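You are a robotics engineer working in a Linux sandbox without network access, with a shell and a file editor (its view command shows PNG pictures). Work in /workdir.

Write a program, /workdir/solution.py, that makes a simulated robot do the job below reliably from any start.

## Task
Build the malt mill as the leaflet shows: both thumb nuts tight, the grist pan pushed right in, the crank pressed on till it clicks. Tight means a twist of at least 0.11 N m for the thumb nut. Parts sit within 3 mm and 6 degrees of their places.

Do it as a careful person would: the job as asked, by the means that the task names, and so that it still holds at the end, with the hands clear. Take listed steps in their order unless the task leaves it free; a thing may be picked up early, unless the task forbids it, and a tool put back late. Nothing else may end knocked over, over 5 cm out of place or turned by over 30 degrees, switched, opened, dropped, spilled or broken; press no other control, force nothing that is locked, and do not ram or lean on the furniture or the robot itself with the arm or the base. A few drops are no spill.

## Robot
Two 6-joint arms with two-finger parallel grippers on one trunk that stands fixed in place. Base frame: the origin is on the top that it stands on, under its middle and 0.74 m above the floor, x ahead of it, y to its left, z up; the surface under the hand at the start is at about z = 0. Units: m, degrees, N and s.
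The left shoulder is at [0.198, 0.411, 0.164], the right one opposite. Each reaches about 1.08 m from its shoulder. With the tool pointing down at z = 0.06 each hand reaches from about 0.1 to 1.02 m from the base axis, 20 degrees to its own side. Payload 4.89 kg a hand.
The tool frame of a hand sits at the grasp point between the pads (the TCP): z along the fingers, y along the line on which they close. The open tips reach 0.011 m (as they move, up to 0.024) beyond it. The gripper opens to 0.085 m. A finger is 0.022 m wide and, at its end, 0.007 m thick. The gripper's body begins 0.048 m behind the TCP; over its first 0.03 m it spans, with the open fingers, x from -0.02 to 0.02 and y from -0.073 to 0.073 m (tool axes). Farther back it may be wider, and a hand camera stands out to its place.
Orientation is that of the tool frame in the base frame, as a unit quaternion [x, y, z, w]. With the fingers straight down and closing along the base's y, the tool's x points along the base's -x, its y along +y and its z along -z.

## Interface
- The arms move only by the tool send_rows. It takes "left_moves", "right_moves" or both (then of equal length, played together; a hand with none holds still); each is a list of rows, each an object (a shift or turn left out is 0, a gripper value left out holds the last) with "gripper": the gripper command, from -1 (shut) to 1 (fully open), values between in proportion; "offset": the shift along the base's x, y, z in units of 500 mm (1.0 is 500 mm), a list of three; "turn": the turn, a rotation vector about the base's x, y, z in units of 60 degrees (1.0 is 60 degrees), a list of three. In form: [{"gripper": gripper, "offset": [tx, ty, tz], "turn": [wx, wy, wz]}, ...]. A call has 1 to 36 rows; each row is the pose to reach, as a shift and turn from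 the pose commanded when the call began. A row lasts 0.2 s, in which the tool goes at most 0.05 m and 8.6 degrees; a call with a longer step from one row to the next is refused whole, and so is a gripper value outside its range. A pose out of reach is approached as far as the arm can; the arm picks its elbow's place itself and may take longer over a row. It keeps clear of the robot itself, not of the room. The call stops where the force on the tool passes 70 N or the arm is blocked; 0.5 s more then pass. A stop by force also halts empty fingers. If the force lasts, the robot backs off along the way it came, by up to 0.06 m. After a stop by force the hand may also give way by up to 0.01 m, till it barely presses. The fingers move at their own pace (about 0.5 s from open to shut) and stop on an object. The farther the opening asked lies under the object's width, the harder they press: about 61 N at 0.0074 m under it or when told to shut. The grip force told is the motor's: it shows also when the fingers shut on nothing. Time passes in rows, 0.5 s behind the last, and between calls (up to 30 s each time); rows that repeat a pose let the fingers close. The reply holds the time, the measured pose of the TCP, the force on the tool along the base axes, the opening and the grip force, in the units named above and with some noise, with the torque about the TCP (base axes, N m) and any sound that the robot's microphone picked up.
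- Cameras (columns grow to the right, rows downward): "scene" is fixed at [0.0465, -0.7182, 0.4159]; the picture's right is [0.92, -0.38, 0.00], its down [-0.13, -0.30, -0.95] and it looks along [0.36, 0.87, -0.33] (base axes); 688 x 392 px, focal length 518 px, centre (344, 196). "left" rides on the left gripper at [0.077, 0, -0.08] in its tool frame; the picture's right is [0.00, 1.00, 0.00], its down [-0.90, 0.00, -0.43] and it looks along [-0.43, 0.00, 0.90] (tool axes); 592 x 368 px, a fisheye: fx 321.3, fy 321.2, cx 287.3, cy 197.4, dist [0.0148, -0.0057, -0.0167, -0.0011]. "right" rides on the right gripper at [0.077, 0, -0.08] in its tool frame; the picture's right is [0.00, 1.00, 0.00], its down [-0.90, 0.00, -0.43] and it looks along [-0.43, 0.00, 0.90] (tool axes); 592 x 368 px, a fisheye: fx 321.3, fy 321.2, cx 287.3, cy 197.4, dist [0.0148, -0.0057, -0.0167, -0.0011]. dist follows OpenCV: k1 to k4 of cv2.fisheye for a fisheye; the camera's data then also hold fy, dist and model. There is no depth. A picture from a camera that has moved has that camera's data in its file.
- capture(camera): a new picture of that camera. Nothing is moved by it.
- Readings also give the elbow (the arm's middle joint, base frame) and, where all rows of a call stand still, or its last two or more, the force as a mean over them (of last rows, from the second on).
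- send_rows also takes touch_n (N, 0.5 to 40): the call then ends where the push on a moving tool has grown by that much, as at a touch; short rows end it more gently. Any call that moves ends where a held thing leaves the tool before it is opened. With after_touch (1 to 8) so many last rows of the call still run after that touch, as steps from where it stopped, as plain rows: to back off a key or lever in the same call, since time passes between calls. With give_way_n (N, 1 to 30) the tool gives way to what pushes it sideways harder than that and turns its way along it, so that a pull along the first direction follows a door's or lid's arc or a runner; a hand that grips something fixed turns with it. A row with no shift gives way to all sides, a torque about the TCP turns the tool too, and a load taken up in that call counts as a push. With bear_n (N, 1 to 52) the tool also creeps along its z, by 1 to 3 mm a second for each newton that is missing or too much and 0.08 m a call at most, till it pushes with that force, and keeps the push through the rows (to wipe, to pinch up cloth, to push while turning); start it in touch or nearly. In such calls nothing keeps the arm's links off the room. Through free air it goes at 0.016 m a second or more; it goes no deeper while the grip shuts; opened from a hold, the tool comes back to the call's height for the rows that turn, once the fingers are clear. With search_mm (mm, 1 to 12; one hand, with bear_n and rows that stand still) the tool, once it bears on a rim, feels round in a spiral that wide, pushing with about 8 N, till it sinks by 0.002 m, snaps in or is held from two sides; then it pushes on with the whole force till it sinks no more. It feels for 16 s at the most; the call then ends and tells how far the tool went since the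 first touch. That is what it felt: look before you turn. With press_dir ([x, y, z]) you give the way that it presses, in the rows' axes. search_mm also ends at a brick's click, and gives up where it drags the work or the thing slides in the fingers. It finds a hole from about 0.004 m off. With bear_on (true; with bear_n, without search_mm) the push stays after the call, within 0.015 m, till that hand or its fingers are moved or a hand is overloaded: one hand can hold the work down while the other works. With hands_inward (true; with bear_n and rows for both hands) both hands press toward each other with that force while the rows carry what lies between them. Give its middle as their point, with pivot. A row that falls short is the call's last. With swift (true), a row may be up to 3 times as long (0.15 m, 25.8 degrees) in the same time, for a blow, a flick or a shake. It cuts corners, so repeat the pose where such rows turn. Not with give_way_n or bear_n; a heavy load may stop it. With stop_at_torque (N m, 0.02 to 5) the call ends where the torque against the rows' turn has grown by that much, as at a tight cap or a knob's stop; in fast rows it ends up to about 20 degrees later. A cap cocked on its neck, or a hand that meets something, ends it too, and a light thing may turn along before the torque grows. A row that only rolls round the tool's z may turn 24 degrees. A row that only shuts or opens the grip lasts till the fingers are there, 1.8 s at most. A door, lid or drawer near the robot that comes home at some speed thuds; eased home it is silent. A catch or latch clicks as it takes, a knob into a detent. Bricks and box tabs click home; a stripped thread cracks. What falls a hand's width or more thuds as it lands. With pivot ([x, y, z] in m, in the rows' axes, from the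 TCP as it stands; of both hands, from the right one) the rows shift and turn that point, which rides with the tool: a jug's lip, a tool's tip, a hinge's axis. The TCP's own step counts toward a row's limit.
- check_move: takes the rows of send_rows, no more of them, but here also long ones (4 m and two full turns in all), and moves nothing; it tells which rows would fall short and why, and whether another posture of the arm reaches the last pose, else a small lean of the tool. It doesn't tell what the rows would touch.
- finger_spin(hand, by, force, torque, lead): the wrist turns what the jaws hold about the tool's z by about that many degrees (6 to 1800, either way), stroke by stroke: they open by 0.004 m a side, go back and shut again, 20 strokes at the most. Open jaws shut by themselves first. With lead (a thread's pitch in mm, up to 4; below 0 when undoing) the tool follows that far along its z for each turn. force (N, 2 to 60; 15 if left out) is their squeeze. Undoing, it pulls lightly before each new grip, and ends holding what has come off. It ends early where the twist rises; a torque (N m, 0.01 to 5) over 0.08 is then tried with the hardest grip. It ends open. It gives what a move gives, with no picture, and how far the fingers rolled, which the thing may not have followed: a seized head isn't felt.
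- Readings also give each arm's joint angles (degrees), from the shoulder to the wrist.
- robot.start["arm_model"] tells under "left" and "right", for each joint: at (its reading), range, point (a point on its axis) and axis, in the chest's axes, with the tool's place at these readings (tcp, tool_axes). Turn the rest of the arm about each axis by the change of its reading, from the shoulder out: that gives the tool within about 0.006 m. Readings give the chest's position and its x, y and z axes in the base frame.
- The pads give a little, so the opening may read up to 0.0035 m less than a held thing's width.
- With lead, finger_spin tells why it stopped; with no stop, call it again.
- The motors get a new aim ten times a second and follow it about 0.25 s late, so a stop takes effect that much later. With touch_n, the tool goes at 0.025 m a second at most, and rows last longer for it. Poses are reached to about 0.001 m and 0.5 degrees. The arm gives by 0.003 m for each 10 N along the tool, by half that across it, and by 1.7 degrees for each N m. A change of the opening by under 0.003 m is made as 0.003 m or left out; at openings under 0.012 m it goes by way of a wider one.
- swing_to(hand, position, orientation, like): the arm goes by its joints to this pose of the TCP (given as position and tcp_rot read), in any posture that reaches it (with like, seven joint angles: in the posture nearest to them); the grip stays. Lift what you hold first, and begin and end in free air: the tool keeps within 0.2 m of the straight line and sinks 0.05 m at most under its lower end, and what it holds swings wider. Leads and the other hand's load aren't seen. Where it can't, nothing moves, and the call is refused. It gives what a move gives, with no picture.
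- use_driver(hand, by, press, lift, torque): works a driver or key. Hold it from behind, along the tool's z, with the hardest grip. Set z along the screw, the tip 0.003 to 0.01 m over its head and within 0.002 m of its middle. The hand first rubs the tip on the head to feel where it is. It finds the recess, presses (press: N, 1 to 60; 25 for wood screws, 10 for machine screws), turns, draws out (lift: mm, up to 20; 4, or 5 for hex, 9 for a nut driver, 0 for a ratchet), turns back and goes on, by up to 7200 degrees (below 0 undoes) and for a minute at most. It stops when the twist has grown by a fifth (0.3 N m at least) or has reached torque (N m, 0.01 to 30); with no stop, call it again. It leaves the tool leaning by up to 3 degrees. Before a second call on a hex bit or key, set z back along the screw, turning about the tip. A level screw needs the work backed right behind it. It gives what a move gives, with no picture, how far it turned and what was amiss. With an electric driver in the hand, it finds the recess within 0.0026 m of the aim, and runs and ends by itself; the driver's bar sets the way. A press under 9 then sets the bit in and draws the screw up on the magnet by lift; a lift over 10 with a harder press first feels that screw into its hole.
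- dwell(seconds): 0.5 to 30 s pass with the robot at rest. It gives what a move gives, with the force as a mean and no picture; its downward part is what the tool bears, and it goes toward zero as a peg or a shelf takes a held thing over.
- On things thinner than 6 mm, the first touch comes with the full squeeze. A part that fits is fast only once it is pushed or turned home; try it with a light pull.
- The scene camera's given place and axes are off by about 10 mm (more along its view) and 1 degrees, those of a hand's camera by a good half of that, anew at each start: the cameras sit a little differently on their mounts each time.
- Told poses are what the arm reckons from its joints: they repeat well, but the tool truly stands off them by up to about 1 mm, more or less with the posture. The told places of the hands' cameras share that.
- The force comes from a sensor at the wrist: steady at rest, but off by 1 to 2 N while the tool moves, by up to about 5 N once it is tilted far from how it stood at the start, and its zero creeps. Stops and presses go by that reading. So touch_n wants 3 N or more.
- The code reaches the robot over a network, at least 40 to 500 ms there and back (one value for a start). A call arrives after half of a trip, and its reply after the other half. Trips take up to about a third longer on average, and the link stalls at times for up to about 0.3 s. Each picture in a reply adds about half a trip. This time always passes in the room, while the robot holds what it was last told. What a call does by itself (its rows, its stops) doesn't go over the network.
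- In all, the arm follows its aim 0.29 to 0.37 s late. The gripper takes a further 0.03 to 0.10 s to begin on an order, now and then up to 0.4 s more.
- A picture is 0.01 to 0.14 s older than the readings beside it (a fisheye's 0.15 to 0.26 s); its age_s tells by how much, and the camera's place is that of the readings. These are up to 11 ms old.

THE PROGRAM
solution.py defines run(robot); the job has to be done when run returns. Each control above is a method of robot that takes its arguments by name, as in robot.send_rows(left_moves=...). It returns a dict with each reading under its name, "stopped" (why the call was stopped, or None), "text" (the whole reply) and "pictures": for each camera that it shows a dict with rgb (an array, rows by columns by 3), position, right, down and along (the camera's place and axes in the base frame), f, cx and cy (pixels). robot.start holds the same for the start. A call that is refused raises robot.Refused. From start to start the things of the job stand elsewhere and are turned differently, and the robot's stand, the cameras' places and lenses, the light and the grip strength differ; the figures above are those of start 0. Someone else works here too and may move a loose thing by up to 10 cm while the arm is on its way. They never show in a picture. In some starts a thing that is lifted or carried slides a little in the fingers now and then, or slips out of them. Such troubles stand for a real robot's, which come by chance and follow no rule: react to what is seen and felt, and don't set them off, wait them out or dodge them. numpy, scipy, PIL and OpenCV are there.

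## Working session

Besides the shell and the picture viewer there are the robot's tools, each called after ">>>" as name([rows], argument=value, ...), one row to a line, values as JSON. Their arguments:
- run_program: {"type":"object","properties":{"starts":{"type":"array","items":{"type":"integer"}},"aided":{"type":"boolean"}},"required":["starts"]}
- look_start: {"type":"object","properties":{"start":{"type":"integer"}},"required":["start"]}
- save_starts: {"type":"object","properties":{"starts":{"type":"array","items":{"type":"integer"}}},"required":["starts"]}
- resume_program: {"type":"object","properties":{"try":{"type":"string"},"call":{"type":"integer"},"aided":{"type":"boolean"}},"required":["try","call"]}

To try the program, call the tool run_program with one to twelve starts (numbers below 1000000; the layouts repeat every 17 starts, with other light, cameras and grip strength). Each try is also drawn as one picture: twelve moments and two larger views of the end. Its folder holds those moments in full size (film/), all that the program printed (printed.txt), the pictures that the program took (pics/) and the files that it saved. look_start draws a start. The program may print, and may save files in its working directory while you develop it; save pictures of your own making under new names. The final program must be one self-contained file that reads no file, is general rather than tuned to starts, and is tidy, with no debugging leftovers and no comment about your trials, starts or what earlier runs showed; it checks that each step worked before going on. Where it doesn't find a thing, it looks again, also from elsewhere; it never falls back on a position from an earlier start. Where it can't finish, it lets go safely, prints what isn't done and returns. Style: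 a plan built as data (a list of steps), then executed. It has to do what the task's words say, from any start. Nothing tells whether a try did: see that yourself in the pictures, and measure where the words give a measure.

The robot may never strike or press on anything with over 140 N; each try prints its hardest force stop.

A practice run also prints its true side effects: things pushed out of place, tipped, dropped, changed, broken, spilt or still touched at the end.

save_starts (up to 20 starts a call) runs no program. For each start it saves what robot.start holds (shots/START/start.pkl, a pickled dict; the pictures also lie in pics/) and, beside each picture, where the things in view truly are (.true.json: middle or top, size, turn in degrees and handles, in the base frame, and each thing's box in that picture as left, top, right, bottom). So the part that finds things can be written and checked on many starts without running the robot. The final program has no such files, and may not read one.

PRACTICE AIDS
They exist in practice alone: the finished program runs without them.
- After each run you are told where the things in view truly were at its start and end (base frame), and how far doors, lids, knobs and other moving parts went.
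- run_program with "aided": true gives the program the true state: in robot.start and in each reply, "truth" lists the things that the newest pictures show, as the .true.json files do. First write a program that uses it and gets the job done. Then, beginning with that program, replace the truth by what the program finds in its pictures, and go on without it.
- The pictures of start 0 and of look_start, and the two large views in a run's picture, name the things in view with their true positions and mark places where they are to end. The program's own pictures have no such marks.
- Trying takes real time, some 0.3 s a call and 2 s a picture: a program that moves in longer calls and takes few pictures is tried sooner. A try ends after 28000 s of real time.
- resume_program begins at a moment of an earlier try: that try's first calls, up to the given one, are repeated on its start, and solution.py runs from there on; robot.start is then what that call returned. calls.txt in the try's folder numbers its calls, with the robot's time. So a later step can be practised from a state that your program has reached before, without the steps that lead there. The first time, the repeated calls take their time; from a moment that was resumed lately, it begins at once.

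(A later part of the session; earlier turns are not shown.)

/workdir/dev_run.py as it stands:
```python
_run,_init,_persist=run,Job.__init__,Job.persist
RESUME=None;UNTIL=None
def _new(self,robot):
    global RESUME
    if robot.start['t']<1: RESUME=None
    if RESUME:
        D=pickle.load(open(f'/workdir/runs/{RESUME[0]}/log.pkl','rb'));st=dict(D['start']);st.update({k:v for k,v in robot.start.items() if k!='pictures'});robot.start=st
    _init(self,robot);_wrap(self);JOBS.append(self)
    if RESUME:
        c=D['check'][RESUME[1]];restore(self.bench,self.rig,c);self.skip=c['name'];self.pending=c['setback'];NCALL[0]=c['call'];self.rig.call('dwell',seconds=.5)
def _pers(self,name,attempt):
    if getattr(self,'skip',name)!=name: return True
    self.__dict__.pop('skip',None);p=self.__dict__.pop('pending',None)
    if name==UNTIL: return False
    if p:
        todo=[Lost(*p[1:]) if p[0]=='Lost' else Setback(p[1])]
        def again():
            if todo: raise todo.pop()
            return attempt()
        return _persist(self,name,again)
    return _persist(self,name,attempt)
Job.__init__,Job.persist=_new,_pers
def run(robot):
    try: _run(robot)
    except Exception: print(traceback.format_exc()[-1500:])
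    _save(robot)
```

```bash
cd /workdir && cat build.sh dev.sh && wc -l src/* && ls
```

```text
#!/bin/bash
# usage: build.sh [extra dev files...]   |   build.sh --final
cd /workdir
if [ "$1" = "--final" ]; then cat src/*.py | grep -v '^\s*note(' > solution.py; else cat src/*.py "$@" > solution.py; fi
python3 -m py_compile solution.py
#!/bin/bash
# dev.sh ['python lines, e.g. RESUME=("012_start4",5);UNTIL="crank"']
cd /workdir; echo "$1" > /tmp/dev_opts.py; ./build.sh dev_log.py dev_run.py /tmp/dev_opts.py
   138 src/a1_head.py
    43 src/a2_plan.py
   161 src/b_shape.py
   103 src/c_parts.py
   336 src/d_vision.py
   119 src/e_arm.py
    85 src/f_grasps.py
   383 src/g_rig.py
   184 src/h_finding.py
   257 src/i_looking.py
   359 src/j_planning.py
   449 src/k_job.py
  2617 total
__pycache__
build.sh
cal1.py
cal2.py
dev.sh
dev_log.py
dev_run.py
dev_stress.py
e_.py
ex1.py
ex10.py
ex2.py
ex3.py
ex4.py
ex5.py
ex6.py
ex7.py
ex8.py
ex9.py
exlib.py
f1.pkl
f1.py
f2.pkl
f2.py
f3.pkl
f3.py
f4.py
fitshape.py
layouts
layouts.py
lib0.py
lost.py
mock.py
mounts006.pkl
nt.sh
off.py
old
pics
plan_study.py
rests.py
review.py
runs
selfmodel.py
shapes_par.py
shots
slides.py
slides2.py
sm2.py
sm3.py
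sm4.py
sm5.py
sm6.py
sm7.py
sm8.py
solution.py
src
src_v5
src_v6
src_v7
src_v8
start0
stock.py
sub.py
t1.py
t2.py
t3.py
t4.py
tools.py
tr.sh
tru.py
v
verdict.py
```

```bash
cd /workdir && diff -rq src src_v8; cat lost.py; cat off.py
```

```text
Files src/a1_head.py and src_v8/a1_head.py differ
Files src/c_parts.py and src_v8/c_parts.py differ
Files src/j_planning.py and src_v8/j_planning.py differ
Files src/k_job.py and src_v8/k_job.py differ
# lost.py RUN pic n name : picture strip around the true place of a lost part, and its truth
import sys;sys.path.insert(0,'/workdir')
from off import *
def lost(run,a,n,name,near=None):
    D,rig,V=load(run,range(a,a+n));V=[v for v in V if v];restore(rig.bench,rig,V[0].e['job'])
    ts=[t for v in V for t in v.e['truth'] or [] if name in t['name'] and (near is None or np.linalg.norm(np.array(t['centre'][:2])-near)<.03)]
    del D
    return rig,V,ts[0]
def strip(V,c,r,k=4,size=250):
    c=np.array(c);vs=sorted([v for v in V if v.shows(c[None])[0]],key=lambda v:np.linalg.norm(v.eye-c))[:k];out=[]
    for v in vs:
        p=v.project(c);s=r/np.linalg.norm(v.eye-c)*321
        M=np.array([[size/2/s,0,size/2-p[0]*size/2/s],[0,size/2/s,size/2-p[1]*size/2/s]])
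        out.append((255*(cv2.warpAffine(v.image,M,(size,size),flags=cv2.INTER_CUBIC).clip(0,255)/255)**.8).astype(np.uint8))
    return np.hstack(out+[np.zeros((size,size,3),np.uint8)]*(k-len(out)))
CASES=[('036_start27',43,20,'hopper',None,.11),('036_start21',43,20,'hopper',None,.11),('036_start24',77,20,'pan',None,.1),('036_start17',None,20,'bearing',(.254,.262),.06),('036_start27',225,20,'nut',(.175,.125),.07)]
if __name__=='__main__':
    rows=[]
    for run,a,n,name,near,r in CASES:
        if a is None: a=int([l for l in open(f'/workdir/runs/{run}/trace.txt') if 'DROPPED '+name in l][0].split()[-1])
        rig,V,t=lost(run,a,n,name,near);print(run,a,t);rows.append(strip(V,t['centre'],r,5,220));del V
    wr('/workdir/v/a.png',np.vstack(rows))
# offline helpers: exec the sources, load logs, draw overlays
import sys,pickle,time,glob,json
for f in sorted(glob.glob('/workdir/src/*.py')): exec(compile(open(f).read(),f,'exec'))
exec(open('/workdir/dev_log.py').read())
sys.path.insert(0,'/workdir')
from tools import wr,tile
def load(path,which=None):
    if not path.endswith('.pkl'): path=f'/workdir/runs/{path}/log.pkl'
    D=pickle.load(open(path,'rb'))
    class R: start=D['start']
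    bench=Bench();rig=Rig(R,bench);V=[]
    for i,e in enumerate(D['log']):
        if which is not None and i not in which: V.append(None);continue
        pic=dict(e['pic'])
        if 'png' in pic: pic['rgb']=cv2.imdecode(np.frombuffer(pic['png'],np.uint8),1)
        if 'job' in e: restore(bench,rig,e['job'])
        rig.state.update(e['state']);rig.call=lambda c,**k:dict(pictures={e['cam']:pic})
        v=rig.capture(e['cam']);v.tag=e['tag'];v.hand=e['cam'];v.e=e;v.read=rig.tool(e['cam']);V.append(v)
    if 'end' in D: restore(bench,rig,D['end'])
    for h,m in D.get('mounts',{}).items(): rig.mounts[h].error=m
    return D,rig,V
def all_truth(D,upto=None):
    T={}
    for tr in [D['start'].get('truth') or []]+[e['truth'] or [] for e in D['log'][:upto]]:
        for t in tr:
            T[(t['name'],tuple(np.round(np.array(t['centre'][:2])/.004)))]=t
    return list(T.values())
def overlay(view,bodies,z=3,pad=12,reach=1.5,raw=False,others=()):
    E=[Outline(b,view,[o for o in bodies if o is not b]+list(others)) for b in bodies]
    px=np.vstack([e.pixels for e in E])
    if not len(px): return np.zeros((10,10,3),np.uint8)
    lo=np.maximum(px.min(0)-pad,0).astype(int); hi=(px.max(0)+pad).astype(int)
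    im=view.image[lo[1]:hi[1],lo[0]:hi[0]]
    if z>20: z=z/max(im.shape[:2])
    im=cv2.resize(im,None,fx=z,fy=z,interpolation=cv2.INTER_CUBIC); im=(255*(np.clip(im,0,255)/255)**.75).astype(np.uint8)
    if raw: return im
    for e in E:
        o,c=e.nearest(reach)
        for p,oo,cc in zip(e.pixels,o,c):
            q=((p-lo+.5)*z-.5)*16
            cv2.circle(im,(int(q[0]),int(q[1])),14,(0,255,0) if cc>.3 and abs(oo)<.7 else (0,80,255),-1,cv2.LINE_AA,4)
    return im
body_of=_body
def at_pic(run,i):
    D=pickle.load(open(f'/workdir/runs/{run}/log.pkl','rb'))
    class R: start=D['start']
    job=Job(R);restore(job.bench,job.rig,D['end']);e=D['log'][i] if isinstance(i,int) else D[i[0]][i[1]]
    restore(job.bench,job.rig,e.get('job',e));job.rig.state.update(e['state']);job.D=D
    return job
def put(rig,hand,q):
    T=rig.arms[hand].tool(q)[0];rig.state[hand+'_joint angles']=np.insert(np.ravel(q),2,0);rig.state[hand+'_position']=T[:3,3];rig.state[hand+'_tcp_rot']=Rotation.from_matrix(T[:3,:3]).as_quat()
def why(rig,hand,q,gap=None,load=None):
    q=np.atleast_2d(q)
    if np.isnan(q).any(): return 'NaN'
    c,r=rig.arm_spheres(hand,q,loaded_hand(rig.gap(hand) if gap is None else gap,load));c,r=c[0,SHOULDER:],r[SHOULDER:]
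    o={'self':(rig.off_itself(hand,q,load)[0],0),'table':((c[:,2]-r-rig.bench.table).min(),0),'wall':((rig.bench.off_wall(c)-r).min(),0)}
    for k,b in enumerate(rig.bench.things()+rig.plates): g=b.clearance(c,r);o[f'{b.kind}{k}']=(g.min(),g.argmin()+SHOULDER)
    return f'q{q[0].round().astype(int).tolist()} '+' '.join(f'{k}:{v[0]*1e3:.0f}@{v[1]}' for k,v in o.items() if v[0]<.025)
```

```bash
cd /workdir && cat src/a1_head.py src/a2_plan.py src/b_shape.py
```

```text
"""Builds the malt mill as its leaflet shows.

The parts are found by fitting edge models to the pictures of the hand cameras, which calibrate
themselves on the mill frame. Every part is looked at before it is taken, measured in the fingers,
put in by feel and looked at again in its place. Lengths are in metres, those of the part models
in millimetres, angles in degrees; a pose is a 4 x 4 matrix in the base frame.
"""
import itertools
from contextlib import suppress
from dataclasses import dataclass, field, replace
from functools import cache, cached_property, partial

import cv2
import numpy as np
from scipy.sparse.csgraph import dijkstra
from scipy.spatial import ConvexHull
from scipy.spatial.distance import cdist
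from scipy.spatial.transform import Rotation

MM = 1e-3
HANDS = ("left", "right")
X, Y, Z = np.eye(3)


class Setback(Exception):
    """Something didn't go as planned; the step looks again and tries anew. A grave one uses up more tries."""
    gravity = 0


class NoWay(Setback):
    """No free way was found for an arm; it hasn't moved."""


class Stuck(Setback):
    """An arm didn't get through and has gone a few steps back."""


class Slip(Setback):
    """A part has left the fingers."""


class Doubt(Setback):
    """A part doesn't seem to lie as it did."""

    def __init__(self, part):
        super().__init__(f"the {part.kind} seems to have been moved")
        self.part = part


class Lost(Setback):
    """A thing of some kind isn't at the place where it should be."""

    def __init__(self, message, kind, place):
        super().__init__(message)
        self.kind, self.place = kind, place


class Missing(Lost):
    """A search all over the table hasn't brought a thing to light."""
    gravity = 7


# ---------------------------------------------------------------- poses

def unit(v):
    v = np.asarray(v, float)
    return v / (np.linalg.norm(v, axis=-1, keepdims=True) + 1e-12)


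def shift(*xyz):
    pose = np.eye(4)
    pose[:3, 3] = xyz[0] if len(xyz) == 1 else xyz
    return pose


def turn(axis, degrees):
    pose = np.eye(4)
    pose[:3, :3] = Rotation.from_rotvec(np.radians(degrees) * np.asarray(axis, float)).as_matrix()
    return pose


def inv(pose):
    back = np.eye(4)
    back[:3, :3] = pose[:3, :3].T
    back[:3, 3] = -pose[:3, 3] @ pose[:3, :3]
    return back


def apply(pose, points):
    return np.asarray(points, float) @ pose[:3, :3].T + pose[:3, 3]


def nudge(pose, twist):
    """The pose shifted by twist[:3] and turned about its own origin by twist[3:6] (radians)."""
    moved = pose.copy()
    moved[:3, :3] = Rotation.from_rotvec(twist[3:6]).as_matrix() @ pose[:3, :3]
    moved[:3, 3] += twist[:3]
    return moved


def between(a, b):
    """The twist that nudges pose a into pose b."""
    return np.r_[b[:3, 3] - a[:3, 3], Rotation.from_matrix(b[:3, :3] @ a[:3, :3].T).as_rotvec()]


def apart(a, b):
    twist = between(a, b)
    return np.linalg.norm(twist[:3]), np.degrees(np.linalg.norm(twist[3:]))


def straight(a, b, step=0.008, degrees=4.0):
    """Poses on the straight way from a to b, without a."""
    distance, angle = apart(a, b)
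    count = int(max(distance / step, angle / degrees)) + 1
    twist = between(a, b)
    return np.array([nudge(a, twist * (k + 1) / count) for k in range(count)])


def by_way_of(stops, step=0.008, degrees=4.0):
    """Poses on the straight ways from stop to stop, without the first stop."""
    return np.vstack([straight(a, b, step, degrees) for a, b in zip(stops, stops[1:])])


def tilt(poses):
    """How far tool poses lean from pointing straight down."""
    return np.degrees(np.arccos(np.clip(-poses[..., 2, 2], -1, 1)))


def heading(v):
    return np.degrees(np.arctan2(v[1], v[0]))


def wrap(degrees):
    return (degrees + 180) % 360 - 180


DOWN = turn(Y, 180)
COMPASS = np.array([turn(Z, angle)[:3, 0] for angle in range(0, 360, 30)])


# ---------------------------------------------------------------- the plan

@dataclass(frozen=True, eq=False)
class Step:
    """One step of the leaflet, in the mill frame's axes (x to the crank's side, y to the back) and in millimetres.

    The part comes down by the lift to its entry, which is counted from its seat, and the action, a method of
    the job, puts it home. It may go in with any of the turns; a part with a drop is let go that much too high.
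    A step that isn't final leaves the part loose for the next one."""
    name: str
    kind: str
    seat: tuple
    entry: tuple
    action: str
    turns: tuple = ()
    lift: float = 30
    drop: float = 0
    final: bool = True

    @property
    def fast(self):
        return self.action in ("screw", "press")


PLAN = [
    Step("rear left bearing", "bearing", (-57.4, 15.1, 79), (0, 0, 14), "insert"),
    Step("rear right bearing", "bearing", (57.4, 15.1, 79), (0, 0, 14), "insert"),
    Step("front left bearing", "bearing", (-57.4, -15.1, 79), (0, 0, 14), "insert"),
    Step("front right bearing", "bearing", (57.4, -15.1, 79), (0, 0, 14), "insert"),
    Step("idle roller", "idle roller", (0, 15.1, 94.5), (0, 0, 28), "insert"),
    Step("drive roller", "drive roller", (0, -15.1, 94.5), (0, 0, 30), "insert", (turn(X, 31),), drop=8),
    Step("left keeper bar", "keeper bar", (-57.4, 0, 101.2), (0, 0, 21), "insert"),
    Step("right keeper bar", "keeper bar", (57.4, 0, 101.2), (0, 0, 21), "insert"),
    Step("left thumb nut", "thumb nut", (-57.4, 0, 121.4), (0, 0, 11), "screw"),
    Step("right thumb nut", "thumb nut", (57.4, 0, 121.4), (0, 0, 11), "screw"),
    Step("crank", "crank", (78.5, -15.1, 94.5), (19, 0, 0), "press",
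         tuple(turn(X, angle) for angle in (70, 90, 110, -70, -90, -110))),
    Step("hopper", "hopper", (0, 0, 82.3), (0, 0, 30), "insert"),
    Step("grist pan into the frame's mouth", "pan", (0, -57, 17.5), (0, -53, 3), "slide", final=False),
    Step("grist pan right in", "pan", (0, 0, 17.5), (0, -56, 3), "slide", lift=0),
]


# ---------------------------------------------------------------- edge models

def box(x, y, z):
    return np.array(list(itertools.product(x, y, z)), float)


def prism(axis, outline, ends):
    """An outline in the two other coordinates, drawn out along an axis (0, 1 or 2)."""
    return np.vstack([np.insert(np.asarray(outline, float), axis, end, 1) for end in ends])


def circle(axis, at, radius, centre=(0, 0), sides=24):
    angle = (np.arange(sides) + 0.5) * 2 * np.pi / sides
    return prism(axis, np.c_[np.cos(angle), np.sin(angle)] * radius + centre, [at])


def lathe(axis, profile, centre=(0, 0), sides=24):
    """A round convex piece from (place along the axis, radius) pairs."""
    return np.vstack([circle(axis, at, radius, centre, sides) for at, radius in profile])


def mirrored(pieces, *axes):
    for axis in axes:
        pieces = pieces + [piece * np.where(np.arange(3) == axis, -1, 1) for piece in pieces]
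    return pieces


class Shape:
    """A union of convex pieces with points along the edges that a camera can see on it.

    Marks are closed outlines drawn on a face, each with that face's normal."""

    def __init__(self, pieces, marks=(), step=2.0):
        self.corners = np.vstack(list(pieces) + [outline for outline, _ in marks]) * MM
        planes, edges, first = [], [], 0
        for piece in pieces:
            hull = ConvexHull(piece * MM)
            normals = hull.equations[:, :3]
            planes.append(hull.equations[np.unique(hull.equations.round(6), axis=0, return_index=True)[1]])
            for face, others in enumerate(hull.neighbors):
                for k, other in enumerate(others):
                    bend = normals[face] @ normals[other]
                    if other > face and bend < 0.9999:
                        a, b = np.delete(hull.simplices[face], k) + first
                        edges.append((a, b, normals[face], normals[other], bend > 0.85, False))
            first += len(piece)
        for outline, normal in marks:
            edges += [(first + k, first + (k + 1) % len(outline), normal, normal, False, True)
                      for k in range(len(outline))]
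            first += len(outline)
        self.planes = np.vstack(planes)
        self.starts = np.cumsum([0] + [len(p) for p in planes[:-1]])
        self.bounds = np.array([(piece.min(0), piece.max(0)) for piece in pieces]) * MM
        self.middle = (self.corners.min(0) + self.corners.max(0)) / 2
        self.radius = np.linalg.norm(self.corners - self.middle, axis=1).max()

        a, b, normal_a, normal_b, smooth, drawn = (np.array(column) for column in zip(*edges))
        length = np.linalg.norm(self.corners[b] - self.corners[a], axis=1) / MM
        count = np.maximum(1, (length / step).round().astype(int))
        edge = np.repeat(np.arange(len(a)), count)
        share = np.concatenate([(np.arange(n) + 0.5) / n for n in count])[:, None]
        points = self.corners[a[edge]] * (1 - share) + self.corners[b[edge]] * share
        along = unit(self.corners[b] - self.corners[a])[edge]
        owner = np.searchsorted(np.cumsum([len(piece) for piece in pieces]), a[edge], "right")
        self.cores = [(piece.mean(0) + piece[::len(piece) // 8 + 1]) / 2 * MM for piece in pieces]
        self.outlines = [np.r_[piece * MM, points[owner == k]] for k, piece in enumerate(pieces)]
        angle = (np.arange(24) + 0.5) * np.pi / 12
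        ring = (normal_a[edge][:, None] * np.cos(angle)[:, None]
                + np.cross(along, normal_a[edge])[:, None] * np.sin(angle)[:, None])
        filled = (self.distance((points[:, None] + 0.1 * MM * ring).reshape(-1, 3)) < 0).reshape(-1, 24).sum(1)
        real = drawn[edge] | np.where(smooth[edge], filled <= 12, (abs(filled - 12) > 1) & (filled < 23))
        edge = edge[real]
        self.points, self.along = points[real], along[real]
        self.ends, self.share = (a[edge], b[edge]), share[real]
        self.normals, self.smooth = (normal_a[edge], normal_b[edge]), smooth[edge]
        self.weight, self.step = np.minimum(1, (length / count / step)[edge]), step

    def distance(self, points):
        """A close lower bound of how far the points lie off the shape; below zero within it."""
        by_faces = np.maximum.reduceat(points @ self.planes[:, :3].T + self.planes[:, 3], self.starts, 1)
        beyond = np.maximum(self.bounds[:, 0] - points[:, None], points[:, None] - self.bounds[:, 1])
        by_bounds = np.linalg.norm(np.maximum(beyond, 0), axis=2)
        return np.where(by_bounds > 0, np.maximum(by_faces, by_bounds), by_faces).min(1)

    def hides(self, points, eye, margin):
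        """Which of the points the shape, grown by the margin, hides from the eye."""
        near = points @ self.planes[:, :3].T + self.planes[:, 3] - margin
        far = eye @ self.planes[:, :3].T + self.planes[:, 3] - margin
        cut = near / (near - far + 1e-15)
        enter = np.maximum.reduceat(np.where(near >= far, cut, 0), self.starts, 1)
        leave = np.minimum.reduceat(np.where(near < far, cut, 1), self.starts, 1)
        return (np.maximum(enter, 0) < np.minimum(leave, 1)).any(1)

    def seen_from(self, eye, most=None):
        a, b = (np.einsum("ij,ij->i", eye - self.points, normal) > 0 for normal in self.normals)
        index = np.flatnonzero(np.where(self.smooth, a != b, a | b))
        if most:
            index = index[::len(index) // most + 1]
        return index[~self.hides(self.points[index], eye, -0.03 * MM)]


@dataclass(eq=False)
class Body:
    """A shape at a pose and a scale, and a margin to be kept from it."""
    shape: Shape
    pose: np.ndarray
    scale: float = 1.0
    kind: str = ""
    margin: float = 0.0

    def at(self, pose):
        return replace(self, pose=pose)

    def local(self, points):
        return apply(inv(self.pose), points) / self.scale

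    def world(self, points):
        return apply(self.pose, np.asarray(points, float) * self.scale)

    @property
    def middle(self):
        return self.world(self.shape.middle)

    @property
    def radius(self):
        return self.shape.radius * self.scale

    def clearance(self, centres, radii):
        """How far each of the spheres stays off the body; 0.05 stands for anything more."""
        gaps, radii = np.full(radii.shape, 0.05), radii + self.margin
        near = np.linalg.norm(centres - self.middle, axis=-1) - radii < self.radius + 0.05
        if near.any():
            gaps[near] = np.minimum(0.05, self.shape.distance(self.local(centres[near])) * self.scale - radii[near])
        return gaps

    @property
    def edge_points(self):
        return self.world(self.shape.points[::max(1, len(self.shape.points) // 90)])

    def grazes(self, poses, others, margin):
        """Whether the body comes within the margin of one of the others at one of the poses."""
        moves = poses @ inv(self.pose)
        swept = np.vstack([apply(move, self.edge_points) for move in moves])
        for other in others:
            gap = other.clearance(swept, np.zeros(len(swept))).min()
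            if margin < gap < 0.05:
                met = np.vstack([apply(inv(move), other.edge_points) for move in moves])
                gap = self.clearance(met, np.zeros(len(met))).min()
            if gap <= margin:
                return True
        return False

    def hides(self, points, eye, margin):
        sight = unit(points - eye)
        off = np.linalg.norm(np.cross(self.middle - eye, sight), axis=1)
        hidden = off < self.radius + margin
        if hidden.any():
            hidden[hidden] = self.shape.hides(self.local(points[hidden]), self.local(eye), margin)
        return hidden
```

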